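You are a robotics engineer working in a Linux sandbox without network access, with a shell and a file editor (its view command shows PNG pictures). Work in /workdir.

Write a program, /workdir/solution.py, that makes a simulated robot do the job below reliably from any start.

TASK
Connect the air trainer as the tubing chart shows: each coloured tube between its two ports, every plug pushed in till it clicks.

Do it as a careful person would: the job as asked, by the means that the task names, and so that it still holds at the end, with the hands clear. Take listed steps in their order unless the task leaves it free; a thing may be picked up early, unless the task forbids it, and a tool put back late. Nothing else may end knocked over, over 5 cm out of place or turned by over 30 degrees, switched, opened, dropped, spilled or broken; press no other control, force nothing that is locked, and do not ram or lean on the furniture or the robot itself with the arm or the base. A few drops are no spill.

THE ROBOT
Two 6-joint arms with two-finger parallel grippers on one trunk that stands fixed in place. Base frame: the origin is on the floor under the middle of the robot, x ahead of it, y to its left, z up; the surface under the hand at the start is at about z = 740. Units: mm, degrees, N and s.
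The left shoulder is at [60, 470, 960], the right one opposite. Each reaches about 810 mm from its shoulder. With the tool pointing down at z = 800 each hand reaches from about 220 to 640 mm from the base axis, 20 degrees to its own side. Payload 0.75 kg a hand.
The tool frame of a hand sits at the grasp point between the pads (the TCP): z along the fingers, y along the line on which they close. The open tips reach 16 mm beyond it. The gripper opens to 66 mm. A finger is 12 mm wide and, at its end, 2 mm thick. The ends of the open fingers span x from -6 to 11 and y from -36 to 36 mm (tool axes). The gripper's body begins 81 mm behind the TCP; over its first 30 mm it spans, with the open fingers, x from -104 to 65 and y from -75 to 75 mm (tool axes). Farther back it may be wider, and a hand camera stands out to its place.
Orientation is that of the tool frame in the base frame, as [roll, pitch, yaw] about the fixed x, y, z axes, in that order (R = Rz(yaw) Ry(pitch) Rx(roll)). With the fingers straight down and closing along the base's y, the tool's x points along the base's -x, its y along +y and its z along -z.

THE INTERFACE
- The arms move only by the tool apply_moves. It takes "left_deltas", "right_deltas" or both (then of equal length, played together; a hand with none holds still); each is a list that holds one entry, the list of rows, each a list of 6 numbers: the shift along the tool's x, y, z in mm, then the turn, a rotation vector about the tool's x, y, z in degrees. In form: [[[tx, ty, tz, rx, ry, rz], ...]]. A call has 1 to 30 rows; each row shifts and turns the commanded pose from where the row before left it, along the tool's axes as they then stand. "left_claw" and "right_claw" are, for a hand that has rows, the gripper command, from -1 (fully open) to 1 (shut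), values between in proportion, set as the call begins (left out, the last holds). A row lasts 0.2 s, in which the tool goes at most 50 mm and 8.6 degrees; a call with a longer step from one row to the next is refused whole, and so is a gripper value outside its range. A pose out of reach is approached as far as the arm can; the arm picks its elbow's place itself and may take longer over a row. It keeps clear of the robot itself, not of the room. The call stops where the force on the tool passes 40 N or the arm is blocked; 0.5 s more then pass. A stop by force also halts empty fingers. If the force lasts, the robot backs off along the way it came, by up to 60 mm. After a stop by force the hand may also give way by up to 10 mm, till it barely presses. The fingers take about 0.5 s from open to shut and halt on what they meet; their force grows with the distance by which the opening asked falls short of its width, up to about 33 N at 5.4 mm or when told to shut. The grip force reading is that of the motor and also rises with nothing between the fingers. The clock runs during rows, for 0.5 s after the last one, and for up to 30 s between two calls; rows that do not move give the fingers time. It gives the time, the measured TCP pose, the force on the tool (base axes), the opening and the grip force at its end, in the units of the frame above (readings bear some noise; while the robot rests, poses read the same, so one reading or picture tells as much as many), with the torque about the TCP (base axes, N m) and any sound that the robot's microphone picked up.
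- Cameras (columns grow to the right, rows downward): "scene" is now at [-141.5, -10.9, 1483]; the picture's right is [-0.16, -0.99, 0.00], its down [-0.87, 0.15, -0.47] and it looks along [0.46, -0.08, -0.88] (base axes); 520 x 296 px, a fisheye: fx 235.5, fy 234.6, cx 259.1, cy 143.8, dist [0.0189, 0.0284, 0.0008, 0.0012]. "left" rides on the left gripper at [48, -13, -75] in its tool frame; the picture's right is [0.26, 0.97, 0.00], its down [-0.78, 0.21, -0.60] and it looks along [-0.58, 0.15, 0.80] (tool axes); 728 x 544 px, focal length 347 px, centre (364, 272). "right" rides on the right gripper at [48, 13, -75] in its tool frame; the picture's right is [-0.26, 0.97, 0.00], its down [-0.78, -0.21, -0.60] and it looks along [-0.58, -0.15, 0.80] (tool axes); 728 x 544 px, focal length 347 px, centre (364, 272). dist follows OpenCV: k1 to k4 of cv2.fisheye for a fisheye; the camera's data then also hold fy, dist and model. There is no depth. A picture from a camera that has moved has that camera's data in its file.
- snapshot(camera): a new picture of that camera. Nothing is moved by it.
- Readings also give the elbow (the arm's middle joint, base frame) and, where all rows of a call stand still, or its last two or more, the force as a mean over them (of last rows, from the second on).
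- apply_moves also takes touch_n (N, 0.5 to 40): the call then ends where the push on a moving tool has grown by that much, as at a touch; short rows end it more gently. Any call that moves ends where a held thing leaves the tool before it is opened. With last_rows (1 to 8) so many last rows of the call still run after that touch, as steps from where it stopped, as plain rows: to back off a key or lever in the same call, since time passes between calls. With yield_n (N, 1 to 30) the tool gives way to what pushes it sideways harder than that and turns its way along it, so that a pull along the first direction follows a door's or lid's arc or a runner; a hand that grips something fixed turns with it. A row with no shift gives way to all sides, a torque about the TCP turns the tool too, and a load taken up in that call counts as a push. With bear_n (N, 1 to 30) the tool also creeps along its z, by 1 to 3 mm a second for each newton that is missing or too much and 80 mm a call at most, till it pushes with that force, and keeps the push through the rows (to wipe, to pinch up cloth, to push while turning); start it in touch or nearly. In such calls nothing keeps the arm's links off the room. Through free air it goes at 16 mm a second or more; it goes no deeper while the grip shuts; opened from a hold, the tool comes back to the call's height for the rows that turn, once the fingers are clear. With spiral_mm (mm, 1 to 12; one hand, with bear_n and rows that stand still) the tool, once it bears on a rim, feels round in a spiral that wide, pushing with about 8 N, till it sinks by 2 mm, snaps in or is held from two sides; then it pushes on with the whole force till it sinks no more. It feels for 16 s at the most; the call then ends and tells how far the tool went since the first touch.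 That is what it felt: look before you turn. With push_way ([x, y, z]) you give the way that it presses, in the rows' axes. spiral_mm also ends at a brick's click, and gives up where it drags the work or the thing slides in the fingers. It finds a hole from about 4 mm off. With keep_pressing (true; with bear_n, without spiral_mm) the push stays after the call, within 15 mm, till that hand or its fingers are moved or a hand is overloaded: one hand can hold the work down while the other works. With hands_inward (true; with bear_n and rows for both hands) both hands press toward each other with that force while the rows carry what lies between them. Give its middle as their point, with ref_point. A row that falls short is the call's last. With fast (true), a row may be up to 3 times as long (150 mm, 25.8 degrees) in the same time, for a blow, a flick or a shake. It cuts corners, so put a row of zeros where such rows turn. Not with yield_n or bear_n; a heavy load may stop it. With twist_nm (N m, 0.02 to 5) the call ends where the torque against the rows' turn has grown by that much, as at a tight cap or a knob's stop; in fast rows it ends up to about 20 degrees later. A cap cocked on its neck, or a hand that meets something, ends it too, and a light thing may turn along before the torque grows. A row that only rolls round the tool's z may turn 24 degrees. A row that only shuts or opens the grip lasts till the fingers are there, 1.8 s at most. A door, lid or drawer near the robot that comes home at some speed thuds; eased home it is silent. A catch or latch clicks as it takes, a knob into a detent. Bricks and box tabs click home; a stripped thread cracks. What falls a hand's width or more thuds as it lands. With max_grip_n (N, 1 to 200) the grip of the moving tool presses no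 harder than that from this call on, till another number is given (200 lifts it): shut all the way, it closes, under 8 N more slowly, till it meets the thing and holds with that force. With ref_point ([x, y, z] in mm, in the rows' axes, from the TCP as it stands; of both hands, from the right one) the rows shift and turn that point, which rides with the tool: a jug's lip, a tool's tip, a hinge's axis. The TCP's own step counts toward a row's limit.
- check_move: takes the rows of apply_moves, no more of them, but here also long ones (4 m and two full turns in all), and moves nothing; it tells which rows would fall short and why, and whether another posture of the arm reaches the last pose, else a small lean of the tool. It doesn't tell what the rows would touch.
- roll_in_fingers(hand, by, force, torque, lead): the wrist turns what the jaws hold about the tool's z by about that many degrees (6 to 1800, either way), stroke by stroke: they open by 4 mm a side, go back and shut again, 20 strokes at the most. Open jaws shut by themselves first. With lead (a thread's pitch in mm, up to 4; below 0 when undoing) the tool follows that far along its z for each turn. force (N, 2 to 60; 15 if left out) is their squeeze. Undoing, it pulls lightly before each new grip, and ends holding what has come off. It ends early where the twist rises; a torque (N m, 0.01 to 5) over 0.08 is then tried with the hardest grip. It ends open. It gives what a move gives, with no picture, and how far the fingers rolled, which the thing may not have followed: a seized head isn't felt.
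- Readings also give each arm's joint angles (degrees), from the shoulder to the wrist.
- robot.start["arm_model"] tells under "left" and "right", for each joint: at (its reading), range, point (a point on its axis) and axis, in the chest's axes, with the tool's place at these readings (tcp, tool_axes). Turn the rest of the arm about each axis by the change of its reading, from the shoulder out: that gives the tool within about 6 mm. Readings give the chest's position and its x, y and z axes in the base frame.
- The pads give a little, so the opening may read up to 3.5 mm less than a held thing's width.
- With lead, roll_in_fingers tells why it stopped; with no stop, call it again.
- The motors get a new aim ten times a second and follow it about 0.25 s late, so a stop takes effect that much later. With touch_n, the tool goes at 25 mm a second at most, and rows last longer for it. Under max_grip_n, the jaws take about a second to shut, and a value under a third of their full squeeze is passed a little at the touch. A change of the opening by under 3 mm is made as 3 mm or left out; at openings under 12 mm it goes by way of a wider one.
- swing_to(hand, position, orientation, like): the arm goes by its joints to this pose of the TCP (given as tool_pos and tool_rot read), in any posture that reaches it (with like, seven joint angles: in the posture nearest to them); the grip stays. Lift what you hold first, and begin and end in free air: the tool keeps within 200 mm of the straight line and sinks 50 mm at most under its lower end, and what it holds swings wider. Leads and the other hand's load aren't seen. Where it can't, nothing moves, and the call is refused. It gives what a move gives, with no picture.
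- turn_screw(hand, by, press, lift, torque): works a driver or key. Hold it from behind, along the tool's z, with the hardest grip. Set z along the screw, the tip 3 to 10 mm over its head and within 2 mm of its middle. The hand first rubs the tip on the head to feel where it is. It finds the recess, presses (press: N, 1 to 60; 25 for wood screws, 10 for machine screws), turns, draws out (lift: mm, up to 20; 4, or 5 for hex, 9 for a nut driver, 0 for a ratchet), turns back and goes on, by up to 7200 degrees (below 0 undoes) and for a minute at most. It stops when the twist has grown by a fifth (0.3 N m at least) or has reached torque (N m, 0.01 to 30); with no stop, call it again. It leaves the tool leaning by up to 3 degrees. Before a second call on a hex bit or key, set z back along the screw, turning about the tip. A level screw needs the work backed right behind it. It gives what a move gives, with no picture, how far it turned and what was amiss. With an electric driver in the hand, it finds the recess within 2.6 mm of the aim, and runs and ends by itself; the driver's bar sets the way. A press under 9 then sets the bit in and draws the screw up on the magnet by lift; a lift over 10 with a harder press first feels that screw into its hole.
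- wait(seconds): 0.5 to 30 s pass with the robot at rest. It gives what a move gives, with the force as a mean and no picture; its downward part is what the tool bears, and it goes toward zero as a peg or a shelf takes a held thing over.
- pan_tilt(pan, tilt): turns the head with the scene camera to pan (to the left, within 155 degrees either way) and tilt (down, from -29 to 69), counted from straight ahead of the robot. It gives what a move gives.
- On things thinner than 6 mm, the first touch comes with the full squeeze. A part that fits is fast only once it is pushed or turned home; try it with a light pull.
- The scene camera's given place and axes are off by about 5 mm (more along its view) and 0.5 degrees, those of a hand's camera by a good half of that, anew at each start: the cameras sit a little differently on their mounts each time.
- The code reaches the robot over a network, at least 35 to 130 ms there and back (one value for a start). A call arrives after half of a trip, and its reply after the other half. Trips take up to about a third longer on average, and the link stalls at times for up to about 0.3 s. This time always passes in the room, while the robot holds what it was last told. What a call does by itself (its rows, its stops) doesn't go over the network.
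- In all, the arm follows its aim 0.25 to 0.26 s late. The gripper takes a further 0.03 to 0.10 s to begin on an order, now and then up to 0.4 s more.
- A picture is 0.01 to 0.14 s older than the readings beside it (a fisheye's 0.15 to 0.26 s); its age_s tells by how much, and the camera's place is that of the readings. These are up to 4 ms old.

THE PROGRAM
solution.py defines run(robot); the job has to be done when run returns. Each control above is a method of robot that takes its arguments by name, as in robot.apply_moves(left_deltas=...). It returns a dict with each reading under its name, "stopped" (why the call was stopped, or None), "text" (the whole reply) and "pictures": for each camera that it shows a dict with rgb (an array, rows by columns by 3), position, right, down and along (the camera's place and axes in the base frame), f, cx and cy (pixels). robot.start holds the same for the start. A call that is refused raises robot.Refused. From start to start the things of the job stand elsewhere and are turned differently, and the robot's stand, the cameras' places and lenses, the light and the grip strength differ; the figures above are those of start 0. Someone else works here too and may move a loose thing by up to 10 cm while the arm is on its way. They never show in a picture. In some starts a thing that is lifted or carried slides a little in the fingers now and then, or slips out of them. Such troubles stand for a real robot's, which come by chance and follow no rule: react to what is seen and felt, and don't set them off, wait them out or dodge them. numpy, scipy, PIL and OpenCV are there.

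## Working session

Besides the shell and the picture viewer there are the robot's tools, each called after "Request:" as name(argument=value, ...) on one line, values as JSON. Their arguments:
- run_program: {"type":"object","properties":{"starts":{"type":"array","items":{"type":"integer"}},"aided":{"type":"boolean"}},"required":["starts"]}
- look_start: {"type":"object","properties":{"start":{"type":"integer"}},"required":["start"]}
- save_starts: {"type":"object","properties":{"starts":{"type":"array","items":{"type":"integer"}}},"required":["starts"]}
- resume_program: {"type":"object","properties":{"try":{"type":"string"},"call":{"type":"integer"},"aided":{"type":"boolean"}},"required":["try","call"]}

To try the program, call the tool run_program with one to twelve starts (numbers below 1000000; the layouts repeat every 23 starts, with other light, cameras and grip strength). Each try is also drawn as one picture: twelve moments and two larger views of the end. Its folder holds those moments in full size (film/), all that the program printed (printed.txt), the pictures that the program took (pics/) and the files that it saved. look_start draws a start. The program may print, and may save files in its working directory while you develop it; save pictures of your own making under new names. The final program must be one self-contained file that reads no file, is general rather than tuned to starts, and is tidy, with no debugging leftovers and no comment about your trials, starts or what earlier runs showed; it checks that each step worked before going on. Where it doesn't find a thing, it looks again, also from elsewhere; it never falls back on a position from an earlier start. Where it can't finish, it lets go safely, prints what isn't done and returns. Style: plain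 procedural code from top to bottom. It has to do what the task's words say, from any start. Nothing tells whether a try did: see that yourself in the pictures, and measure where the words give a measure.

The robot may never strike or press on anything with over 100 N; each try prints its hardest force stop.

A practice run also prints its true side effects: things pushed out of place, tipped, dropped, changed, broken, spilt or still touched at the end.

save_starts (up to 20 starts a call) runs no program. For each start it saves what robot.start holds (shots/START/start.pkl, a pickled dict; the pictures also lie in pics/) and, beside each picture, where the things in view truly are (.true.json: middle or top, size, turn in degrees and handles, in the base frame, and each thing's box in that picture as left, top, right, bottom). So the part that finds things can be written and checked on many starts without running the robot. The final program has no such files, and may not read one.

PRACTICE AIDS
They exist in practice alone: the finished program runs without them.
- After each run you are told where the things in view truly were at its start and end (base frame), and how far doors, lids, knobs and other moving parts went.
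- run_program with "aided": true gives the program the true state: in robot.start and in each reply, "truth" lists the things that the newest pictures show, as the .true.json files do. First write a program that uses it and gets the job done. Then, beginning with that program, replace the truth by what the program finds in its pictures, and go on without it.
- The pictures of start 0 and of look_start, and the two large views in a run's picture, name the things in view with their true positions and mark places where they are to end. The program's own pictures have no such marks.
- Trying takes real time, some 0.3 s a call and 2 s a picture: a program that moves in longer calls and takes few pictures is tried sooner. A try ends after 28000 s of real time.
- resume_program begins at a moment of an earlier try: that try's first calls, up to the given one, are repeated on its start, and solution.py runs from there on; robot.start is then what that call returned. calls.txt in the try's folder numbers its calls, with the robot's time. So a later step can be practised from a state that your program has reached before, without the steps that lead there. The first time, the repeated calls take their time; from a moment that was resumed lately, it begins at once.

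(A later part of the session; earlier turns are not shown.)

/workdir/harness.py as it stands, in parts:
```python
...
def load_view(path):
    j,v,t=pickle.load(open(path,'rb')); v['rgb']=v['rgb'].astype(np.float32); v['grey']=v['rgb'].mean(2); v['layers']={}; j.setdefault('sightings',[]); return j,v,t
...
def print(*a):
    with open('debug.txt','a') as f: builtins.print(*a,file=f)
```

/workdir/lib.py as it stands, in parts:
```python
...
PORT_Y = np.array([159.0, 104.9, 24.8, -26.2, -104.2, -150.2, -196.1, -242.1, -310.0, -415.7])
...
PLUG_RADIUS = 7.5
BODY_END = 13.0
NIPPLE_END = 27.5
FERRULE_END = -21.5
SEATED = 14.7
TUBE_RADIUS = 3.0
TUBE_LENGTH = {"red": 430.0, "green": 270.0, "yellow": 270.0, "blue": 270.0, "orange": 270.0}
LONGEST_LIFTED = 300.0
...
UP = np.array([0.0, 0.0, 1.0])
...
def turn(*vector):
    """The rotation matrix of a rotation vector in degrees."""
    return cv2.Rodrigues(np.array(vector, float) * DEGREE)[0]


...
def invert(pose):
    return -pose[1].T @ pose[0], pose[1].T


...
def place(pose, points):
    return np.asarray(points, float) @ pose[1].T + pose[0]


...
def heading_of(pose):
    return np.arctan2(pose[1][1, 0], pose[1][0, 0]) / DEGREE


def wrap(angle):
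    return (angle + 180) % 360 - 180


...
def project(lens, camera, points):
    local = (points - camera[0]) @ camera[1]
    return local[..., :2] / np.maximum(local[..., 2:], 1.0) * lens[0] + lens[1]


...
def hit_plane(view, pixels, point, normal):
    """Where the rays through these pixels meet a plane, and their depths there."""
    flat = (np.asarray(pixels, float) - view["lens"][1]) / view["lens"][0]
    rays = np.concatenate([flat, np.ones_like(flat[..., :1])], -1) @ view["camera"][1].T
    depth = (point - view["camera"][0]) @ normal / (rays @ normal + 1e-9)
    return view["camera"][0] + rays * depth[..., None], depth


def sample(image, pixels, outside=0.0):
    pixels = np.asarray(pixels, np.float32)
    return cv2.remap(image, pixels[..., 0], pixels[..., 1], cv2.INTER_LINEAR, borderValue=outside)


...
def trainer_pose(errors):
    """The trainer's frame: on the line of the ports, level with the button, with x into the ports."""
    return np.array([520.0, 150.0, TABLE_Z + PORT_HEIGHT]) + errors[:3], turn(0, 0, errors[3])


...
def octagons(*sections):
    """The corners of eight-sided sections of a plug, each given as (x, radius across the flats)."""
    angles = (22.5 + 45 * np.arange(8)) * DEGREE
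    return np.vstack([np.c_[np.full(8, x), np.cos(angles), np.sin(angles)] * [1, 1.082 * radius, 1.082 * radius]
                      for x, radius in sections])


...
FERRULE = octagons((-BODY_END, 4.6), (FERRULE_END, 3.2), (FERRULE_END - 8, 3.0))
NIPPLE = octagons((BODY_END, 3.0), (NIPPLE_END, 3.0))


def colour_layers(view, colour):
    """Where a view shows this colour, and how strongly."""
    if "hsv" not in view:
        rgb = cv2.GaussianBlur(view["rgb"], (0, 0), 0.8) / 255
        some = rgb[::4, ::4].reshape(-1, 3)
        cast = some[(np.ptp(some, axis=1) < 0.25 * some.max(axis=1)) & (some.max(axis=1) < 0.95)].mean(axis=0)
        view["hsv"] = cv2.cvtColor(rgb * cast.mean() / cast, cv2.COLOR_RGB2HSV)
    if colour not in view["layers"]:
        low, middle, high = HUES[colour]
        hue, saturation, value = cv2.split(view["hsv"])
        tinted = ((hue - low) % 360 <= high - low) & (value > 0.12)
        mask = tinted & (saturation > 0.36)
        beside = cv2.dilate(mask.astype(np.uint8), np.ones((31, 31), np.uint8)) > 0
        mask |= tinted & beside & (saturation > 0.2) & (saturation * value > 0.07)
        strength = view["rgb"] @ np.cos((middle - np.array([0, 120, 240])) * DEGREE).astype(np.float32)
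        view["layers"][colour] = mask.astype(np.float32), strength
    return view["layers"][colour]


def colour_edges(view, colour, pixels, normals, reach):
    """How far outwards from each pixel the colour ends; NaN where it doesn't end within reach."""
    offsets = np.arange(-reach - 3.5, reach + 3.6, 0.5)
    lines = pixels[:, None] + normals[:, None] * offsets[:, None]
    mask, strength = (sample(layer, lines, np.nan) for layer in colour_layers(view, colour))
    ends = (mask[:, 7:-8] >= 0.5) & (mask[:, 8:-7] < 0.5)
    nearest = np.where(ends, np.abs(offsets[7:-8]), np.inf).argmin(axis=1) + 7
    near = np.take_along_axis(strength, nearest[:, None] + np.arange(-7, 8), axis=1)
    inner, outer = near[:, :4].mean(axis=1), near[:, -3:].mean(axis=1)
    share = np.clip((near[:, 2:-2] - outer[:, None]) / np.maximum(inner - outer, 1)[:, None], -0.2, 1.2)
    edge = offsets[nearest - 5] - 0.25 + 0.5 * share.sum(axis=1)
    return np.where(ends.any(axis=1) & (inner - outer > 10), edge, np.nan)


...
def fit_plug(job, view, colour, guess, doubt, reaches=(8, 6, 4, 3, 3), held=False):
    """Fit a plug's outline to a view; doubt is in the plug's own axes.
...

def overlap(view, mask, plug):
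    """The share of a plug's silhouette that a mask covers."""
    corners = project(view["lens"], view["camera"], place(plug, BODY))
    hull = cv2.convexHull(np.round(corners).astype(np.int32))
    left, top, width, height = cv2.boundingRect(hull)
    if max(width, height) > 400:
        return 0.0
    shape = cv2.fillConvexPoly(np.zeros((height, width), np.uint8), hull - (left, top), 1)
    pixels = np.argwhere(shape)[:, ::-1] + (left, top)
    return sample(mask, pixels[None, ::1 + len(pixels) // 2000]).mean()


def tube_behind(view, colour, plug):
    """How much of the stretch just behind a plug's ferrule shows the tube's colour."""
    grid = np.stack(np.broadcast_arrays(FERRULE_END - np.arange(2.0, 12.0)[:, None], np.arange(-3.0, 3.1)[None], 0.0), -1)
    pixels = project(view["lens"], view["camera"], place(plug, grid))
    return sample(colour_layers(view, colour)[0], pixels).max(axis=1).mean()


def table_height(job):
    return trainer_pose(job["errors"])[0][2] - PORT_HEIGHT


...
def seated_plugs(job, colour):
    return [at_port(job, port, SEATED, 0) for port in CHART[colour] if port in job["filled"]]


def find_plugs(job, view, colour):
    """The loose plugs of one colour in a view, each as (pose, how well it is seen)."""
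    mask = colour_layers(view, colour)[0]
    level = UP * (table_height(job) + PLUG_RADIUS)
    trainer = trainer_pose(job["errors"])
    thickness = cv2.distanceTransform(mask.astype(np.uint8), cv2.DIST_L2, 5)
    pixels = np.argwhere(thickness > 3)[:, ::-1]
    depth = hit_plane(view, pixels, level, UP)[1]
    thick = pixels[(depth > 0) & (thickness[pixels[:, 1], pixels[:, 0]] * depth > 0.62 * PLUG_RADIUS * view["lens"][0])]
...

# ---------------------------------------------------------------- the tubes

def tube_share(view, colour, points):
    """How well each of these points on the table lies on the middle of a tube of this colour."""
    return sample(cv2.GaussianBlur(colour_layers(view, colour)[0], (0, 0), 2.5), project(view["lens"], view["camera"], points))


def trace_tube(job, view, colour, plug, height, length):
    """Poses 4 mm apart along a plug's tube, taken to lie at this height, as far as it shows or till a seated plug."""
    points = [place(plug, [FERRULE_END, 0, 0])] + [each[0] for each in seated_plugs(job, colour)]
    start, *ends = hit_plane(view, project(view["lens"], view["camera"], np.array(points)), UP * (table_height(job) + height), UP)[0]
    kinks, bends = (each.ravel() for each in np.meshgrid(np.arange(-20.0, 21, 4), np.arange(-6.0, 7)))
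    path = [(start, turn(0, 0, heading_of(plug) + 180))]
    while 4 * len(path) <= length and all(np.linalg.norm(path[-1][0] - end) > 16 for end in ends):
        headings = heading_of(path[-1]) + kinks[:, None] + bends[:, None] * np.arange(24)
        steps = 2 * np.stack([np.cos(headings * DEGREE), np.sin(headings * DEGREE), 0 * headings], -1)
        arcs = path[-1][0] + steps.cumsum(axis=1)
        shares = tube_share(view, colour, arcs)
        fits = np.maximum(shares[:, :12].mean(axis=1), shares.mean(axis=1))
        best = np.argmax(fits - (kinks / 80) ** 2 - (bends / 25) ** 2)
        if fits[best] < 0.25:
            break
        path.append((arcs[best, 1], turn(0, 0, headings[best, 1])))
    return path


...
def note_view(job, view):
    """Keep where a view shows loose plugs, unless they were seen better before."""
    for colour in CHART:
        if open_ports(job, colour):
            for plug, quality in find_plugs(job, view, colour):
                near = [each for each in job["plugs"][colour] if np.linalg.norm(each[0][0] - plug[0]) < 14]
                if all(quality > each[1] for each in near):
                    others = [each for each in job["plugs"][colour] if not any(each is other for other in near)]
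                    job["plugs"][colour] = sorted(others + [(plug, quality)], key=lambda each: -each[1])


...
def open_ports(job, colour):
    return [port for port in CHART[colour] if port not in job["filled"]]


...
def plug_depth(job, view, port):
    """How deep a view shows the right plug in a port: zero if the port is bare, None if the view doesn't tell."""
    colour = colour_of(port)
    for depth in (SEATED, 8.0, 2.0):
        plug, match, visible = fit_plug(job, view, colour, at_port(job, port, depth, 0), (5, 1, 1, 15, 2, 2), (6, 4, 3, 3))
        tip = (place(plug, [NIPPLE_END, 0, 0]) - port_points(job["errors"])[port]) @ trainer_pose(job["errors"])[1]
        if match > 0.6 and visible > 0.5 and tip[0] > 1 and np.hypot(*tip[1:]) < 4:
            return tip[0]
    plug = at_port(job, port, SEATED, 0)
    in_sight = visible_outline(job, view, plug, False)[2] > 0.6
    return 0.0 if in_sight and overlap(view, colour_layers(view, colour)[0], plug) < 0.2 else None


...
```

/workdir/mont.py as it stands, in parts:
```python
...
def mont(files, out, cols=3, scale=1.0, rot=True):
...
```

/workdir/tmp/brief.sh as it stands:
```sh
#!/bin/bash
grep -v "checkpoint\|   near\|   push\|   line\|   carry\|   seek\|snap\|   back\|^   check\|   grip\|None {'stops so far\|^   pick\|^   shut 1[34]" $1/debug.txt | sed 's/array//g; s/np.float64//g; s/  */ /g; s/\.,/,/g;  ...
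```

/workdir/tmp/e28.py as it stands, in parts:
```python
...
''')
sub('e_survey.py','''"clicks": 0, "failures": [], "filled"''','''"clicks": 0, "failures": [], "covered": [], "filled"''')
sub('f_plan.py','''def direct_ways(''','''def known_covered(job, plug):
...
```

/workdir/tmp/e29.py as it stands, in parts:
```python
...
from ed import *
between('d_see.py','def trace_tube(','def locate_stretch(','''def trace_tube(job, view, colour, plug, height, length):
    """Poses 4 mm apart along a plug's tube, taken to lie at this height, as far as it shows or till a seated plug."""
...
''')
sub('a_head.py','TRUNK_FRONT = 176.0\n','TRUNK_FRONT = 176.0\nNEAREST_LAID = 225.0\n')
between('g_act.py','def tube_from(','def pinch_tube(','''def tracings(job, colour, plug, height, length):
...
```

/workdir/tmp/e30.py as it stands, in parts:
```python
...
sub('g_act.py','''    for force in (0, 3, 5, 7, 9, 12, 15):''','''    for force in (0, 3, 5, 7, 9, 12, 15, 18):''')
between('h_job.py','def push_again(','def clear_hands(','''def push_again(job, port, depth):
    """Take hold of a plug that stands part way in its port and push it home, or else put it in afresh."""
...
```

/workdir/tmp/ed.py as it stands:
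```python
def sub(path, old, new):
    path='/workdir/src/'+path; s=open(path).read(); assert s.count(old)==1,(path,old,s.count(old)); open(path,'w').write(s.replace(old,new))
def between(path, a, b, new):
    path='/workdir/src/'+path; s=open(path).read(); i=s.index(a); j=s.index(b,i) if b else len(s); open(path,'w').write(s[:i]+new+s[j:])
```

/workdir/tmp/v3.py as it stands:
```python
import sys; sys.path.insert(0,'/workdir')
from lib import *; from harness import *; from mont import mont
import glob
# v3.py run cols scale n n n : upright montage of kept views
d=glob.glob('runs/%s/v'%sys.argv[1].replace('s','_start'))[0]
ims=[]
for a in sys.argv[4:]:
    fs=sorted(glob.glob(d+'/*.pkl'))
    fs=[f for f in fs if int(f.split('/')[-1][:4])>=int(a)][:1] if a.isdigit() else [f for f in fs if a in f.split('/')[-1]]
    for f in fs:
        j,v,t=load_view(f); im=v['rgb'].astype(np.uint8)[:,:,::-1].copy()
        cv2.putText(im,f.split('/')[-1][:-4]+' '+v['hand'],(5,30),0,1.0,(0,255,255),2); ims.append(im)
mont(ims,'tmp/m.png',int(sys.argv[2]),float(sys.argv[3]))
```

Request:
run_program(starts=[0,6,10,11,12,13,15,16,18,19,20,22])

```text
start 0: the program ran to its end; ended at 861 s after 727 calls; force stops 0; side effects: none; picture: runs/031_start0/film.png
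truly, at the start (base frame, mm): red link tube middle [329.0, 30.0, 743.0]; red tube plug middle [478.0, 41.0, 747.0], turned -116.0 degrees; red tube plug middle [412.0, -94.0, 747.0], turned -116.0 degrees; green link tube middle [380.0, 177.0, 743.0]; green tube plug middle [474.0, 191.0, 747.0], turned -103.0 degrees; green tube plug middle [459.0, 124.0, 747.0], turned -102.0 degrees; yellow link tube middle [259.0, -236.0, 745.0]; yellow tube plug middle [351.0, -213.0, 748.0], turned -97.0 degrees; yellow tube plug middle [344.0, -279.0, 748.0], turned -96.0 degrees; blue link tube middle [309.0, 319.0, 743.0]; blue tube plug middle [409.0, 313.0, 747.0], turned -113.0 degrees; blue tube plug middle [382.0, 251.0, 747.0], turned -113.0 degrees; orange link tube middle [326.0, -229.0, 743.0]; orange tube plug middle [405.0, -149.0, 747.0], turned -62.0 degrees; orange tube plug middle [436.0, -209.0, 747.0], turned -62.0 degrees; start valve button middle [567.0, 63.0, 830.0], slid to -0.0 (shut 0.0, open 5.0)
truly, at the end (base frame, mm): red link tube middle [403.0, 68.0, 757.0]; red tube plug middle [509.0, 222.0, 780.0], turned -90.0 degrees; green link tube middle [422.0, 129.0, 766.0]; green tube plug middle [509.0, 168.0, 780.0], turned -91.0 degrees; green tube plug middle [509.0, 88.0, 780.0], turned -90.0 degrees; yellow link tube middle [423.0, 6.0, 788.0]; yellow tube plug middle [509.0, -41.0, 780.0], turned 90.0 degrees; yellow tube plug middle [509.0, 37.0, 780.0], turned 90.0 degrees; blue link tube middle [322.0, -144.0, 743.0]; blue tube plug middle [413.0, -167.0, 747.0], turned -93.0 degrees; orange link tube middle [412.0, -266.0, 761.0]; orange tube plug middle [509.0, -179.0, 780.0], turned -90.0 degrees; orange tube plug middle [509.0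, -353.0, 780.0], turned -90.0 degrees
truly, parts that move: start valve button slides from 0 (shut) to 5 (open) mm: -0 at the start, -0 to -0 on the way, -0 at the end
FILLED 8  {'FAILED stuck': 1, 'FAILED pinch': 1, '   shift': 3, 'NOT FOUND': 5}

start 6: the program ran to its end; ended at 677 s after 594 calls; force stops 0; side effects: none; picture: runs/031_start6/film.png
truly, at the start (base frame, mm): red link tube middle [297.0, -66.0, 744.0]; red tube plug middle [381.0, 58.0, 748.0], turned -62.0 degrees; red tube plug middle [446.0, -73.0, 747.0], turned -66.0 degrees; green link tube middle [362.0, 51.0, 743.0]; green tube plug middle [424.0, 123.0, 747.0], turned -62.0 degrees; green tube plug middle [457.0, 63.0, 747.0], turned -62.0 degrees; yellow link tube middle [370.0, -334.0, 743.0]; yellow tube plug middle [461.0, -361.0, 747.0], turned -127.0 degrees; yellow tube plug middle [420.0, -415.0, 747.0], turned -127.0 degrees; blue link tube middle [382.0, 180.0, 743.0]; blue tube plug middle [437.0, 263.0, 747.0], turned -54.0 degrees; blue tube plug middle [477.0, 208.0, 747.0], turned -54.0 degrees; orange link tube middle [329.0, -142.0, 744.0]; orange tube plug middle [442.0, -138.0, 748.0], turned -104.0 degrees; orange tube plug middle [421.0, -202.0, 747.0], turned -105.0 degrees; start valve button middle [567.0, 63.0, 830.0], slid to -0.0 (shut 0.0, open 5.0)
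truly, at the end (base frame, mm): red link tube middle [402.0, 69.0, 757.0]; red tube plug middle [509.0, 222.0, 780.0], turned -90.0 degrees; green link tube middle [423.0, 128.0, 765.0]; green tube plug middle [509.0, 168.0, 780.0], turned -90.0 degrees; green tube plug middle [509.0, 88.0, 780.0], turned -90.0 degrees; yellow link tube middle [423.0, -1.0, 767.0]; yellow tube plug middle [509.0, 37.0, 780.0], turned -91.0 degrees; yellow tube plug middle [509.0, -41.0, 780.0], turned -90.0 degrees; blue link tube middle [420.0, -188.0, 762.0]; blue tube plug middle [509.0, -247.0, 780.0], turned -90.0 degrees; orange link tube middle [412.0, -266.0, 760.0]; orange tube plug middle [509.0, -179.0, 780.0], turned -90.0 degrees; orange tube plug middle [509.0, -353.0, 780.0], turned -90.0 degrees
truly, parts that move: start valve button slides from 0 (shut) to 5 (open) mm: -0 at the start, -0 to -0 on the way, -0 at the end
FILLED 10  {'FAILED missed': 2, '   shift': 2, 'back 0': 2}

start 10: the program ran to its end; ended at 588 s after 476 calls; force stops 0; side effects: none; picture: runs/031_start10/film.png
truly, at the start (base frame, mm): red link tube middle [319.0, -60.0, 743.0]; red tube plug middle [423.0, 48.0, 747.0], turned -74.0 degrees; red tube plug middle [464.0, -96.0, 747.0], turned -74.0 degrees; green link tube middle [274.0, 126.0, 743.0]; green tube plug middle [369.0, 123.0, 747.0], turned -113.0 degrees; green tube plug middle [342.0, 60.0, 747.0], turned -113.0 degrees; yellow link tube middle [351.0, -302.0, 743.0]; yellow tube plug middle [435.0, -258.0, 747.0], turned -83.0 degrees; yellow tube plug middle [443.0, -326.0, 747.0], turned -83.0 degrees; blue link tube middle [344.0, 357.0, 743.0]; orange link tube middle [280.0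, -113.0, 744.0]; orange tube plug middle [390.0, -91.0, 747.0], turned -95.0 degrees; orange tube plug middle [382.0, -158.0, 747.0], turned -97.0 degrees; start valve button middle [567.0, 113.0, 830.0], slid to -0.0 (shut 0.0, open 5.0); tubing chart middle [730.0, -7.0, 873.0], turned -92.0 degrees
truly, at the end (base frame, mm): red link tube middle [403.0, 117.0, 757.0]; red tube plug middle [509.0, 272.0, 780.0], turned -90.0 degrees; green link tube middle [422.0, 178.0, 767.0]; green tube plug middle [509.0, 218.0, 780.0], turned -90.0 degrees; green tube plug middle [509.0, 138.0, 780.0], turned -90.0 degrees; yellow link tube middle [422.0, 47.0, 768.0]; yellow tube plug middle [509.0, 87.0, 780.0], turned -90.0 degrees; yellow tube plug middle [509.0, 9.0, 780.0], turned -90.0 degrees; blue link tube middle [419.0, -141.0, 765.0]; blue tube plug middle [510.0, -197.0, 780.0], turned -89.0 degrees; orange link tube middle [412.0, -215.0, 761.0]; orange tube plug middle [509.0, -303.0, 780.0], turned -90.0 degrees
truly, parts that move: start valve button slides from 0 (shut) to 5 (open) mm: -0 at the start, -0 to -0 on the way, -0 at the end
FILLED 10  {'   shift': 2}

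start 11: the program ran to its end; ended at 632 s after 513 calls; force stops 0; side effects: none; picture: runs/031_start11/film.png
truly, at the start (base frame, mm): red link tube middle [299.0, 29.0, 743.0]; red tube plug middle [383.0, 153.0, 747.0], turned -64.0 degrees; red tube plug middle [448.0, 17.0, 747.0], turned -64.0 degrees; green link tube middle [333.0, 252.0, 743.0]; green tube plug middle [416.0, 297.0, 747.0], turned -83.0 degrees; green tube plug middle [425.0, 230.0, 747.0], turned -83.0 degrees; yellow link tube middle [311.0, -236.0, 743.0]; yellow tube plug middle [405.0, -248.0, 747.0], turned -118.0 degrees; yellow tube plug middle [373.0, -308.0, 747.0], turned -118.0 degrees; blue link tube middle [310.0, 412.0, 743.0]; blue tube plug middle [410.0, 407.0, 747.0], turned -113.0 degrees; blue tube plug middle [384.0, 344.0, 747.0], turned -113.0 degrees; orange link tube middle [363.0, -130.0, 743.0]; orange tube plug middle [446.0, -55.0, 747.0], turned -65.0 degrees; orange tube plug middle [474.0, -117.0, 747.0], turned -65.0 degrees; start valve button middle [567.0, 163.0, 830.0], slid to -0.0 (shut 0.0, open 5.0)
truly, at the end (base frame, mm): red link tube middle [403.0, 167.0, 757.0]; red tube plug middle [509.0, 322.0, 780.0], turned -90.0 degrees; red tube plug middle [509.0, 13.0, 780.0], turned -90.0 degrees; green link tube middle [422.0, 228.0, 768.0]; green tube plug middle [509.0, 268.0, 780.0], turned -90.0 degrees; green tube plug middle [509.0, 188.0, 780.0], turned -90.0 degrees; yellow link tube middle [421.0, 97.0, 773.0]; yellow tube plug middle [509.0, 137.0, 780.0], turned -90.0 degrees; yellow tube plug middle [509.0, 59.0, 780.0], turned -90.0 degrees; blue link tube middle [419.0, -90.0, 766.0]; blue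 tube plug middle [509.0, -33.0, 780.0], turned -91.0 degrees; blue tube plug middle [509.0, -147.0, 780.0], turned -90.0 degrees; orange link tube middle [414.0, -168.0, 757.0]; orange tube plug middle [509.0, -79.0, 780.0], turned -90.0 degrees; orange tube plug middle [509.0, -253.0, 780.0], turned -90.0 degrees
truly, parts that move: start valve button slides from 0 (shut) to 5 (open) mm: -0 at the start, -0 to -0 on the way, -0 at the end
FILLED 10  {'   shift': 2}

start 12: the program ran to its end; ended at 658 s after 594 calls; force stops 0; side effects: none; picture: runs/031_start12/film.png
truly, at the start (base frame, mm): red link tube middle [293.0, 46.0, 743.0]; red tube plug middle [420.0, 125.0, 747.0], turned -88.0 degrees; red tube plug middle [424.0, -25.0, 747.0], turned -88.0 degrees; green link tube middle [328.0, 190.0, 743.0]; green tube plug middle [404.0, 246.0, 747.0], turned -74.0 degrees; green tube plug middle [423.0, 181.0, 747.0], turned -74.0 degrees; yellow link tube middle [293.0, -332.0, 743.0]; yellow tube plug middle [365.0, -270.0, 747.0], turned -70.0 degrees; yellow tube plug middle [388.0, -334.0, 747.0], turned -70.0 degrees; blue link tube middle [366.0, 403.0, 743.0]; blue tube plug middle [465.0, 391.0, 747.0], turned -117.0 degrees; blue tube plug middle [434.0, 330.0, 747.0], turned -117.0 degrees; orange link tube middle [304.0, -207.0, 743.0]; orange tube plug middle [387.0, -132.0, 747.0], turned -66.0 degrees; orange tube plug middle [415.0, -194.0, 747.0], turned -66.0 degrees; start valve button middle [567.0, 113.0, 830.0], slid to -0.0 (shut 0.0, open 5.0)
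truly, at the end (base frame, mm): red link tube middle [402.0, 117.0, 758.0]; red tube plug middle [509.0, 272.0, 780.0], turned -90.0 degrees; green link tube middle [423.0, 178.0, 763.0]; green tube plug middle [509.0, 218.0, 780.0], turned -90.0 degrees; green tube plug middle [509.0, 138.0, 780.0], turned -90.0 degrees; yellow link tube middle [424.0, 52.0, 766.0]; yellow tube plug middle [509.0, 87.0, 780.0], turned -90.0 degrees; yellow tube plug middle [509.0, 9.0, 780.0], turned -90.0 degrees; blue link tube middle [425.0, -132.0, 780.0]; blue tube plug middle [509.0, -197.0, 780.0], turned -90.0 degrees; orange link tube middle [412.0, -216.0, 761.0]; orange tube plug middle [509.0, -303.0, 780.0], turned -90.0 degrees
truly, parts that move: start valve button slides from 0 (shut) to 5 (open) mm: -0 at the start, -0 to -0 on the way, -0 at the end
FILLED 10  {'FAILED stuck': 1, 'FAILED missed': 2, '   shift': 3, 'back 0': 2, 'COVERED': 1}

start 13: the program ran to its end; ended at 717 s after 601 calls; force stops 0; side effects: none; picture: runs/031_start13/film.png
truly, at the start (base frame, mm): red link tube middle [259.0, 57.0, 743.0]; red tube plug middle [397.0, 115.0, 747.0], turned -97.0 degrees; red tube plug middle [377.0, -34.0, 747.0], turned -97.0 degrees; green link tube middle [338.0, 198.0, 743.0]; green tube plug middle [402.0, 268.0, 747.0], turned -63.0 degrees; green tube plug middle [433.0, 207.0, 747.0], turned -63.0 degrees; yellow link tube middle [271.0, -262.0, 743.0]; yellow tube plug middle [344.0, -203.0, 747.0], turned -72.0 degrees; yellow tube plug middle [365.0, -267.0, 747.0], turned -72.0 degrees; blue link tube middle [352.0, 311.0, 743.0]; blue tube plug middle [449.0, 333.0, 747.0], turned -57.0 degrees;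 orange link tube middle [363.0, -104.0, 743.0]; orange tube plug middle [449.0, -32.0, 747.0], turned -68.0 degrees; orange tube plug middle [475.0, -95.0, 747.0], turned -68.0 degrees; start valve button middle [567.0, 163.0, 830.0], slid to -0.0 (shut 0.0, open 5.0)
truly, at the end (base frame, mm): red link tube middle [403.0, 166.0, 757.0]; red tube plug middle [509.0, 322.0, 780.0], turned -90.0 degrees; red tube plug middle [509.0, 13.0, 780.0], turned -90.0 degrees; green link tube middle [422.0, 228.0, 768.0]; green tube plug middle [509.0, 268.0, 780.0], turned -90.0 degrees; green tube plug middle [509.0, 188.0, 780.0], turned -90.0 degrees; yellow link tube middle [423.0, 97.0, 766.0]; yellow tube plug middle [509.0, 137.0, 780.0], turned -90.0 degrees; yellow tube plug middle [509.0, 59.0, 780.0], turned -90.0 degrees; blue link tube middle [420.0, -90.0, 763.0]; blue tube plug middle [509.0, -33.0, 780.0], turned -91.0 degrees; blue tube plug middle [510.0, -147.0, 780.0], turned -90.0 degrees; orange link tube middle [412.0, -166.0, 760.0]; orange tube plug middle [510.0, -79.0, 780.0], turned -90.0 degrees; orange tube plug middle [510.0, -253.0, 780.0], turned -90.0 degrees; start valve button middle [567.0, 163.0, 830.0], slid to -0.0 (shut 0.0, open 5.0)
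truly, parts that move: start valve button slides from 0 (shut) to 5 (open) mm: -0 at the start, -0 to -0 on the way, -0 at the end
FILLED 10  {'FAILED stuck': 1, 'FAILED missed': 1, '   shift': 2}

start 15: the program ran to its end; ended at 728 s after 628 calls; force stops 0; side effects: none; picture: runs/031_start15/film.png
truly, at the start (base frame, mm): red link tube middle [276.0, -49.0, 743.0]; red tube plug middle [390.0, 48.0, 747.0], turned -79.0 degrees; red tube plug middle [417.0, -99.0, 747.0], turned -79.0 degrees; green link tube middle [335.0, 148.0, 743.0]; green tube plug middle [398.0, 220.0, 747.0], turned -62.0 degrees; green tube plug middle [429.0, 159.0, 747.0], turned -62.0 degrees; yellow link tube middle [340.0, -288.0, 743.0]; yellow tube plug middle [434.0, -271.0, 747.0], turned -101.0 degrees; yellow tube plug middle [421.0, -338.0, 747.0], turned -101.0 degrees; blue link tube middle [395.0, 381.0, 743.0]; blue tube plug middle [492.0, 403.0, 747.0], turned -97.0 degrees; blue tube plug middle [484.0, 336.0, 747.0], turned -97.0 degrees; orange link tube middle [362.0, -176.0, 743.0]; orange tube plug middle [469.0, -147.0, 747.0], turned -93.0 degrees; orange tube plug middle [466.0, -215.0, 747.0], turned -93.0 degrees; start valve button middle [567.0, 113.0, 830.0], slid to -0.0 (shut 0.0, open 5.0)
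truly, at the end (base frame, mm): red link tube middle [403.0, 118.0, 756.0]; red tube plug middle [509.0, 272.0, 780.0], turned -90.0 degrees; green link tube middle [422.0, 178.0, 767.0]; green tube plug middle [509.0, 218.0, 780.0], turned -90.0 degrees; green tube plug middle [509.0, 138.0, 780.0], turned -90.0 degrees; yellow link tube middle [423.0, 48.0, 764.0]; yellow tube plug middle [509.0, 87.0, 780.0], turned -90.0 degrees; yellow tube plug middle [509.0, 9.0, 780.0], turned -90.0 degrees; blue link tube middle [432.0, -136.0, 770.0]; blue tube plug middle [509.0, -197.0, 780.0], turned -91.0 degrees; orange link tube middle [412.0, -216.0, 760.0]; orange tube plug middle [509.0, -303.0, 780.0], turned -90.0 degrees; start valve button middle [567.0, 113.0, 830.0], slid to -0.0 (shut 0.0, open 5.0)
truly, parts that move: start valve button slides from 0 (shut) to 5 (open) mm: -0 at the start, -0 to -0 on the way, -0 at the end
FILLED 10  {'FAILED missed': 2, '   shift': 2, 'back 0': 3}

start 16: the program ran to its end; ended at 574 s after 495 calls; force stops 0; side effects: none; picture: runs/031_start16/film.png
truly, at the start (base frame, mm): red link tube middle [321.0, 65.0, 743.0]; red tube plug middle [446.0, 148.0, 747.0], turned -87.0 degrees; red tube plug middle [455.0, -2.0, 747.0], turned -87.0 degrees; green link tube middle [363.0, 266.0, 743.0]; green tube plug middle [451.0, 300.0, 747.0], turned -90.0 degrees; green tube plug middle [451.0, 231.0, 747.0], turned -90.0 degrees; yellow link tube middle [266.0, -205.0, 743.0]; yellow tube plug middle [362.0, -210.0, 747.0], turned -112.0 degrees; yellow tube plug middle [332.0, -272.0, 747.0], turned -114.0 degrees; blue link tube middle [328.0, 392.0, 743.0]; blue tube plug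 middle [414.0, 443.0, 747.0], turned -79.0 degrees; blue tube plug middle [427.0, 376.0, 747.0], turned -79.0 degrees; orange link tube middle [273.0, -114.0, 743.0]; orange tube plug middle [374.0, -70.0, 747.0], turned -80.0 degrees; orange tube plug middle [384.0, -136.0, 747.0], turned -90.0 degrees
truly, at the end (base frame, mm): red link tube middle [403.0, 167.0, 757.0]; red tube plug middle [509.0, 322.0, 780.0], turned -90.0 degrees; red tube plug middle [509.0, 13.0, 780.0], turned -90.0 degrees; green link tube middle [422.0, 229.0, 766.0]; green tube plug middle [509.0, 268.0, 780.0], turned -90.0 degrees; green tube plug middle [509.0, 188.0, 780.0], turned -90.0 degrees; yellow link tube middle [429.0, 107.0, 778.0]; yellow tube plug middle [509.0, 59.0, 780.0], turned -90.0 degrees; yellow tube plug middle [509.0, 137.0, 780.0], turned -90.0 degrees; blue link tube middle [419.0, -90.0, 768.0]; blue tube plug middle [510.0, -33.0, 780.0], turned -90.0 degrees; blue tube plug middle [509.0, -147.0, 780.0], turned -90.0 degrees; orange link tube middle [412.0, -166.0, 761.0]; orange tube plug middle [510.0, -79.0, 780.0], turned -90.0 degrees; orange tube plug middle [510.0, -253.0, 780.0], turned -90.0 degrees
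truly, parts that move: start valve button slides from 0 (shut) to 5 (open) mm: -0 at the start, -0 to -0 on the way, -0 at the end
FILLED 10  {'   shift': 3}

start 18: the program ran to its end; ended at 564 s after 467 calls; force stops 0; side effects: none; picture: runs/031_start18/film.png
truly, at the start (base frame, mm): red link tube middle [264.0, 134.0, 743.0]; red tube plug middle [406.0, 179.0, 747.0], turned -103.0 degrees; red tube plug middle [373.0, 33.0, 747.0], turned -103.0 degrees; green link tube middle [384.0, 307.0, 745.0]; green tube plug middle [478.0, 306.0, 748.0], turned -113.0 degrees; green tube plug middle [455.0, 243.0, 747.0], turned -110.0 degrees; yellow link tube middle [235.0, -84.0, 745.0]; yellow tube plug middle [328.0, -73.0, 747.0], turned -103.0 degrees; yellow tube plug middle [314.0, -135.0, 747.0], turned -103.0 degrees; blue link tube middle [330.0, 373.0, 744.0]; blue tube plug middle [405.0, 442.0, 747.0], turned -68.0 degrees; blue tube plug middle [425.0, 381.0, 748.0], turned -61.0 degrees; orange link tube middle [294.0, -48.0, 743.0]; orange tube plug middle [406.0, -56.0, 747.0], turned -112.0 degrees; orange tube plug middle [379.0, -119.0, 747.0], turned -111.0 degrees; start valve button middle [567.0, 213.0, 830.0], slid to -0.0 (shut 0.0, open 5.0)
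truly, at the end (base frame, mm): red link tube middle [402.0, 218.0, 757.0]; red tube plug middle [509.0, 63.0, 780.0], turned -90.0 degrees; green link tube middle [423.0, 279.0, 763.0]; green tube plug middle [509.0, 318.0, 780.0], turned -90.0 degrees; green tube plug middle [509.0, 238.0, 780.0], turned -90.0 degrees; yellow link tube middle [422.0, 149.0, 770.0]; yellow tube plug middle [509.0, 187.0, 780.0], turned -90.0 degrees; yellow tube plug middle [509.0, 109.0, 780.0], turned -90.0 degrees; blue link tube middle [419.0, -39.0, 766.0]; blue tube plug middle [509.0, 17.0, 780.0], turned -90.0 degrees; blue tube plug middle [509.0, -97.0, 780.0], turned -90.0 degrees; orange link tube middle [412.0, -115.0, 760.0]; orange tube plug middle [509.0, -29.0, 780.0], turned -90.0 degrees; orange tube plug middle [509.0, -203.0, 780.0], turned -90.0 degrees
truly, parts that move: start valve button slides from 0 (shut) to 5 (open) mm: -0 at the start, -0 to -0 on the way, -0 at the end
FILLED 10  {'   shift': 2}

start 19: the program ran to its end; ended at 522 s after 457 calls; force stops 0; side effects: none; picture: runs/031_start19/film.png
truly, at the start (base frame, mm): red link tube middle [312.0, 17.0, 743.0]; red tube plug middle [474.0, 39.0, 747.0], turned -124.0 degrees; red tube plug middle [390.0, -85.0, 747.0], turned -124.0 degrees; green link tube middle [295.0, 109.0, 743.0]; green tube plug middle [364.0, 174.0, 747.0], turned -68.0 degrees; green tube plug middle [390.0, 111.0, 747.0], turned -68.0 degrees; yellow link tube middle [369.0, -385.0, 743.0]; yellow tube plug middle [462.0, -369.0, 747.0], turned -101.0 degrees; yellow tube plug middle [449.0, -436.0, 747.0], turned -101.0 degrees; blue link tube middle [385.0, 164.0, 743.0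]; blue tube plug middle [474.0, 209.0, 747.0], turned -83.0 degrees; blue tube plug middle [482.0, 141.0, 747.0], turned -83.0 degrees; orange link tube middle [301.0, -271.0, 743.0]; orange tube plug middle [380.0, -192.0, 747.0], turned -63.0 degrees; orange tube plug middle [412.0, -252.0, 747.0], turned -63.0 degrees; start valve button middle [567.0, 63.0, 830.0], slid to -0.0 (shut 0.0, open 5.0)
truly, at the end (base frame, mm): red link tube middle [405.0, 56.0, 758.0]; red tube plug middle [509.0, 222.0, 780.0], turned -90.0 degrees; green link tube middle [422.0, 129.0, 767.0]; green tube plug middle [509.0, 168.0, 780.0], turned -90.0 degrees; green tube plug middle [509.0, 88.0, 780.0], turned -90.0 degrees; yellow link tube middle [422.0, -3.0, 770.0]; yellow tube plug middle [509.0, 37.0, 780.0], turned -90.0 degrees; yellow tube plug middle [509.0, -41.0, 780.0], turned -90.0 degrees; blue link tube middle [419.0, -190.0, 765.0]; blue tube plug middle [509.0, -247.0, 780.0], turned -90.0 degrees; orange link tube middle [412.0, -266.0, 760.0]; orange tube plug middle [509.0, -179.0, 780.0], turned -90.0 degrees; orange tube plug middle [510.0, -353.0, 780.0], turned -90.0 degrees
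truly, parts that move: start valve button slides from 0 (shut) to 5 (open) mm: -0 at the start, -0 to -0 on the way, -0 at the end
FILLED 10  {'   shift': 2}

start 20: the program ran to its end; ended at 529 s after 465 calls; force stops 0; side effects: none; picture: runs/031_start20/film.png
truly, at the start (base frame, mm): red link tube middle [291.0, 89.0, 743.0]; red tube plug middle [440.0, 96.0, 747.0], turned -117.0 degrees; red tube plug middle [371.0, -37.0, 747.0], turned -117.0 degrees; green link tube middle [298.0, 170.0, 745.0]; green tube plug middle [379.0, 220.0, 747.0], turned -78.0 degrees; green tube plug middle [392.0, 154.0, 748.0], turned -79.0 degrees; yellow link tube middle [263.0, -225.0, 743.0]; yellow tube plug middle [354.0, -247.0, 747.0], turned -123.0 degrees; yellow tube plug middle [324.0, -295.0, 747.0], turned -119.0 degrees; blue link tube middle [260.0, 244.0, 743.0]; blue tube plug middle [320.0, 324.0, 747.0], turned -57.0 degrees; blue tube plug middle [357.0, 268.0, 747.0], turned -57.0 degrees; orange link tube middle [347.0, -178.0, 743.0]; orange tube plug middle [463.0, -167.0, 747.0], turned -102.0 degrees; orange tube plug middle [440.0, -233.0, 747.0], turned -99.0 degrees; start valve button middle [567.0, 113.0, 830.0], slid to -0.0 (shut 0.0, open 5.0)
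truly, at the end (base frame, mm): red link tube middle [403.0, 118.0, 757.0]; red tube plug middle [509.0, 272.0, 780.0], turned -90.0 degrees; green link tube middle [422.0, 178.0, 766.0]; green tube plug middle [510.0, 218.0, 780.0], turned -90.0 degrees; green tube plug middle [509.0, 138.0, 780.0], turned -90.0 degrees; yellow link tube middle [422.0, 50.0, 768.0]; yellow tube plug middle [509.0, 87.0, 780.0], turned -90.0 degrees; yellow tube plug middle [509.0, 9.0, 780.0], turned -90.0 degrees; blue link tube middle [419.0, -137.0, 771.0]; blue tube plug middle [509.0, -197.0, 780.0], turned 90.0 degrees; orange link tube middle [412.0, -216.0, 761.0]; orange tube plug middle [509.0, -303.0, 780.0], turned -90.0 degrees
truly, parts that move: start valve button slides from 0 (shut) to 5 (open) mm: -0 at the start, -0 to -0 on the way, -0 at the end
FILLED 10  {'   shift': 2}

start 22: the program ran to its end; ended at 673 s after 597 calls; force stops 0; side effects: none; picture: runs/031_start22/film.png
truly, at the start (base frame, mm): red link tube middle [285.0, 154.0, 743.0]; red tube plug middle [431.0, 185.0, 747.0], turned -108.0 degrees; red tube plug middle [385.0, 42.0, 747.0], turned -108.0 degrees; green link tube middle [286.0, 186.0, 744.0]; green tube plug middle [372.0, 230.0, 748.0], turned -82.0 degrees; green tube plug middle [377.0, 163.0, 747.0], turned -83.0 degrees; yellow link tube middle [256.0, -72.0, 743.0]; yellow tube plug middle [351.0, -74.0, 747.0], turned -112.0 degrees; yellow tube plug middle [326.0, -137.0, 747.0], turned -112.0 degrees; blue link tube middle [364.0, 396.0, 743.0]; blue tube plug middle [443.0, 457.0, 747.0], turned -72.0 degrees; blue tube plug middle [464.0, 393.0, 747.0], turned -72.0 degrees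; orange link tube middle [346.0, -40.0, 744.0]; orange tube plug middle [457.0, -21.0, 747.0], turned -102.0 degrees; orange tube plug middle [443.0, -88.0, 747.0], turned -102.0 degrees; start valve button middle [567.0, 213.0, 830.0], slid to -0.0 (shut 0.0, open 5.0)
truly, at the end (base frame, mm): red link tube middle [403.0, 215.0, 756.0]; red tube plug middle [509.0, 63.0, 780.0], turned -90.0 degrees; green link tube middle [429.0, 248.0, 777.0]; green tube plug middle [509.0, 318.0, 780.0], turned -89.0 degrees; green tube plug middle [509.0, 238.0, 780.0], turned -89.0 degrees; yellow link tube middle [436.0, 133.0, 770.0]; yellow tube plug middle [509.0, 109.0, 780.0], turned -90.0 degrees; yellow tube plug middle [509.0, 187.0, 780.0], turned -90.0 degrees; blue link tube middle [419.0, -40.0, 765.0]; blue tube plug middle [509.0, 17.0, 780.0], turned -90.0 degrees; blue tube plug middle [509.0, -97.0, 780.0], turned -90.0 degrees; orange link tube middle [413.0, -120.0, 759.0]; orange tube plug middle [509.0, -29.0, 780.0], turned -89.0 degrees; orange tube plug middle [509.0, -203.0, 780.0], turned -90.0 degrees
truly, parts that move: start valve button slides from 0 (shut) to 5 (open) mm: -0 at the start, -0 to -0 on the way, -0 at the end
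FILLED 10  {'FAILED stuck': 2, '   shift': 2, 'SNAG': 2, '   draw': 1}
```

```bash
cd /workdir; tmp/brief.sh runs/031_start0 | tail -22; ls runs/031_start0/v | tr '\n' ' ' | cut -c650-1300
```

```text
yellow call 287 [[414, 31, 748], -6, 3, [380, -49, 749], -2, 4] [False, 0.5, 3, 'left', 21]
yellow call 321 [[379, -49, 750], -2, 4] [False, 0.2, 4, 'right', 21]
blue call 354 [[380, 250, 748], -23, 8, [407, 313, 750], -24, 6] []
 traced 47 plans 4
 shift left whole 136 [252. 327.7 742.7] 270 0 cost 0.7 to [ 433.6 -132.6 739.7]
 aside [-0.5, 0. , 0. ], -3.0
 shut 0.0 miss [ 1.1 -2.6 4.8 -0.3 -0.3 -0.1]
 FAILED pinch
blue call 376 [[379, 250, 750], -23, 8, [406, 313, 748], -23, 6] []
 traced 47 plans 4
 shift left whole 144 [254.1 336.4 742.7] 256 14 cost 2.3 to [ 433.6 -132.6 739.7]
 aside [-1.5, 0.4, 0. ], -3.0
 shut 3.2 miss [ 0.3 -0.5 0.5 -0.1 -0.1 -0. ]
blue NOT FOUND
blue NOT FOUND
blue call 561 [[ 416, -158, 748], 78, 6] [False, 0.0, 6, 'right', 21]
 FAILED stuck
blue NOT FOUND
blue NOT FOUND
blue NOT FOUND
Not done: the blue tube has not clicked into MAIN VALVE 4.
Not done: the blue tube has not clicked into CYLINDER A.
37_line.pkl 0354_find.pkl 0356_trace.pkl 0362_pinch.pkl 0364_pinch.pkl 0376_find.pkl 0378_trace.pkl 0384_pinch.pkl 0386_pinch.pkl 0410_find.pkl 0412_find.pkl 0414_find.pkl 0416_find.pkl 0418_find.pkl 0420_find.pkl 0423_find.pkl 0425_find.pkl 0428_find.pkl 0431_find.pkl 0434_find.pkl 0436_find.pkl 0438_find.pkl 0441_find.pkl 0443_find.pkl 0445_find.pkl 0447_find.pkl 0449_find.pkl 0451_find.pkl 0453_check.pkl 0456_check.pkl 0458_check.pkl 0460_find.pkl 0462_find.pkl 0464_find.pkl 0466_find.pkl 0468_find.pkl 0470_find.pkl 0473_find.pkl 0475_find.pkl 0478_find.pkl 0480_find.pkl 0482_find.pkl 0485_find.pkl 0488_find.pkl 0491_find.pkl 0493_find.pkl 
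```

```bash
cd /workdir; python tmp/v3.py 031s0 3 0.62 410 412 414 456 561 562
```

```text
(no output)
```

View /workdir/tmp/m.png

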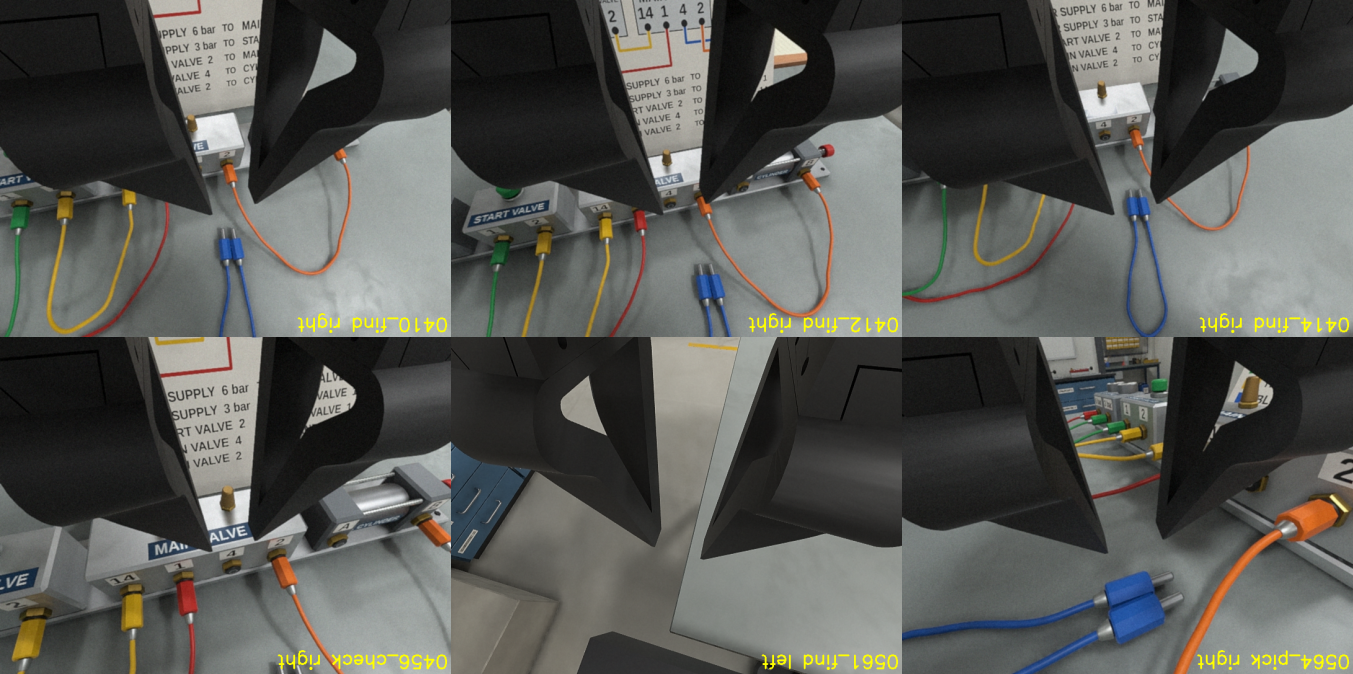

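```bash
cd /workdir; cat > tmp/e31.py <<'E'
import sys; sys.path.insert(0,'/workdir/tmp')
from ed import *
between('d_see.py','def find_plugs(','# ---------------------------------------------------------------- the tubes','''def plug_seeds(job, view, colour):
    """Points at a lying plug's height, in the open, where a view shows this colour as thick as a plug's body."""
    thickness = cv2.distanceTransform(colour_layers(view, colour)[0].astype(np.uint8), cv2.DIST_L2, 5)
    pixels = np.argwhere(thickness > 3)[:, ::-1]
    points, depth = hit_plane(view, pixels, UP * (table_height(job) + PLUG_RADIUS), UP)
    radius = thickness[pixels[:, 1], pixels[:, 0]] * depth / view["lens"][0] / PLUG_RADIUS
    x, y, _ = place(invert(trainer_pose(job["errors"])), points).T
    good = (radius > 0.62) & (radius < 2.2) & (x < np.where((PORT_Y[-1] - 130 < y) & (y < PORT_Y[0] + 50), 25, 150))
    good &= (points[:, 0] > 150) & (np.linalg.norm(points - view["camera"][0], axis=1) < 480)
    for point, _ in seated_plugs(job, colour):
        apart = np.linalg.norm(pixels - project(view["lens"], view["camera"], point), axis=1)
        good &= apart > 15 * view["lens"][0] / np.linalg.norm(point - view["camera"][0])
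    return np.unique(np.round(points[good] / [1.5, 1.5, 0.1]), axis=0) * [1.5, 1.5, 0.1]


def find_plugs(job, view, colour):
    """The loose plugs of one colour in a view, each as (pose, how well it is seen)."""
    seeds = plug_seeds(job, view, colour)
    if len(seeds) == 0:
        return []
    turns = [turn(0, 0, heading) for heading in range(0, 360, 10)]
    fits = np.stack([colour_share(view, colour, seeds[:, None] + PATTERN[:, :3] @ each.T) @ PATTERN[:, 3]
                     for each in turns], axis=1)
    plugs = []
    for _ in range(6):
        seed, heading = np.unravel_index(fits.argmax(), fits.shape)
        if fits[seed, heading] < 0.55:
            break
        fits[np.linalg.norm(seeds - seeds[seed], axis=1) < PLUGS_APART] = 0
        plug = fit_plug(job, view, colour, (seeds[seed], turns[heading]), (6, 6, 3, 5, 6, 20))[0]
        back = plug[0], plug[1] @ turn(0, 0, 180)
        behind = [tube_behind(view, colour, pose) for pose in (plug, back)]
        plug, match, visible = fit_plug(job, view, colour, (plug, back)[int(behind[1] > behind[0])],
                                        (6, 6, 3, 5, 6, 20), (3, 3))
        apart = all(np.linalg.norm(plug[0] - other[0]) > PLUGS_APART for other, _ in plugs)
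        if apart and match > 0.5 and visible > 0.4 and overlap(view, colour, plug) > 0.55:
            plugs.append((plug, match * visible * (0.3 + abs(behind[0] - behind[1]))))
    return plugs


''')
between('d_see.py','def tube_share(','def trace_tube(','')
sub('d_see.py','''def colour_edges(''','''def colour_share(view, colour, points):
    """How well each of these points lies in the middle of something of this colour."""
    return sample(colour_layers(view, colour)[2], project(view["lens"], view["camera"], points))


def colour_edges(''')
sub('d_see.py','''        view["layers"][colour] = mask.astype(np.float32), strength
''','''        mask = mask.astype(np.float32)
        view["layers"][colour] = mask, strength, cv2.GaussianBlur(mask, (0, 0), 2.5)
''')
sub('d_see.py','"""Where a view shows this colour, and how strongly."""','"""Where a view shows this colour, how strongly, and the same mask blurred."""')
sub('d_see.py','for layer in colour_layers(view, colour))','for layer in colour_layers(view, colour)[:2])')
sub('d_see.py','''NIPPLE = octagons((BODY_END, 3.0), (NIPPLE_END, 3.0))
''','''NIPPLE = octagons((BODY_END, 3.0), (NIPPLE_END, 3.0))

# Points of a lying plug with weights: its colour shows on the body and the tube, and not round the body.
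PATTERN = np.array([(x, y, z, weight / len(xs) / len(ys)) for xs, ys, z, weight in (
    ((-10, -5, 0, 5, 10), (-5, 0, 5), 0, 1.0), ((-24, -28, -32), (0,), -1.5, 0.5), ((-10, 0, 10), (-10, 10), 0, -0.3),
    ((19, 24), (-5, 0, 5), 0, -0.3), ((-18,), (-6, 6), 0, -0.2)) for x in xs for y in ys])
''')
sub('d_see.py','''def overlap(view, mask, plug):
    """The share of a plug's silhouette that a mask covers."""''','''def overlap(view, colour, plug):
    """The share of a plug's silhouette that shows this colour."""''')
sub('d_see.py','return sample(mask, pixels[None','return sample(colour_layers(view, colour)[0], pixels[None')
sub('h_job.py','overlap(view, colour_layers(view, colour)[0], plug)','overlap(view, colour, plug)')
sub('a_head.py','SEATED = 14.7\n','SEATED = 14.7\nPLUGS_APART = 12.0\n')
sub('e_survey.py','plug[0]) < 14]','plug[0]) < PLUGS_APART]')
E
python tmp/e31.py && sed -i 's/tube_share/colour_share/g' src/*.py && ./build.sh
cat > tmp/cmp.py <<'E'
import sys,glob,time; sys.path.insert(0,'/workdir'); sys.path.insert(0,'/workdir/tmp')
import lib, lib_031 as old, numpy as np, cv2
from harness import load_view; from mont import mont
import builtins,re; print=builtins.print
ims=[]; same=0; t=[0,0]; cnt={'old':0,'new':0}
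for d in sorted(sum([glob.glob('runs/%s*'%r) for r in sys.argv[1:]],[])):
    for f in sorted(glob.glob(d+'/v/*find.pkl')+glob.glob(d+'/v/*pick.pkl'))[:45]:
        job,v1,_=load_view(f); _,v2,_=load_view(f)
        for c in lib.CHART:
            if not lib.open_ports(job,c): continue
            t0=time.time(); a=old.find_plugs(job,v1,c); t1=time.time(); b=lib.find_plugs(job,v2,c); t[0]+=t1-t0; t[1]+=time.time()-t1
            for name,x,y in (('old',a,b),('new',b,a)):
                for p,q in x:
                    if any(np.linalg.norm(p[0]-o[0])<3 and abs(lib.wrap(lib.heading_of(p)-lib.heading_of(o)))<8 for o,_ in y): same+=name=='old'; continue
                    if q<0.3: cnt[name]+=1; continue
                    im=v1['rgb'].astype(np.uint8)[:,:,::-1].copy()
                    P=lambda z: tuple(lib.project(v1['lens'],v1['camera'],lib.place(p,[z,0,0])).round().astype(int).tolist())
                    cv2.line(im,P(0),P(27),(255,255,255),1); cv2.circle(im,P(0),2,(0,0,0),-1)
                    r=45*347/np.linalg.norm(p[0]-v1['camera'][0])
                    crop=cv2.resize(cv2.getRectSubPix(im,(int(2*r),int(2*r)),tuple(map(float,P(0)))),(160,160))[::-1,::-1].copy()
                    cv2.putText(crop,'%s:%s'%(d[7:].replace('_start','s'),f.split('/')[-1][:4]),(3,14),0,0.5,(255,255,255),1)
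                    cv2.putText(crop,'%s q%.2f'%(name,q),(3,154),0,0.55,(255,255,255),2)
                    ims.append(crop[::-1,::-1].copy())
print('same',same,'differ',len(ims),'weak only',cnt,t); mont(ims[:48],'tmp/m.png',8,1.0)
E
time python tmp/cmp.py 031 027_start7 027_start10 027_start3
```

```text
same 961 differ 112 weak only {'old': 50, 'new': 58} [25.383196115493774, 36.108572244644165]
real	1m10.495s
user	1m8.930s
sys	0m1.480s
```

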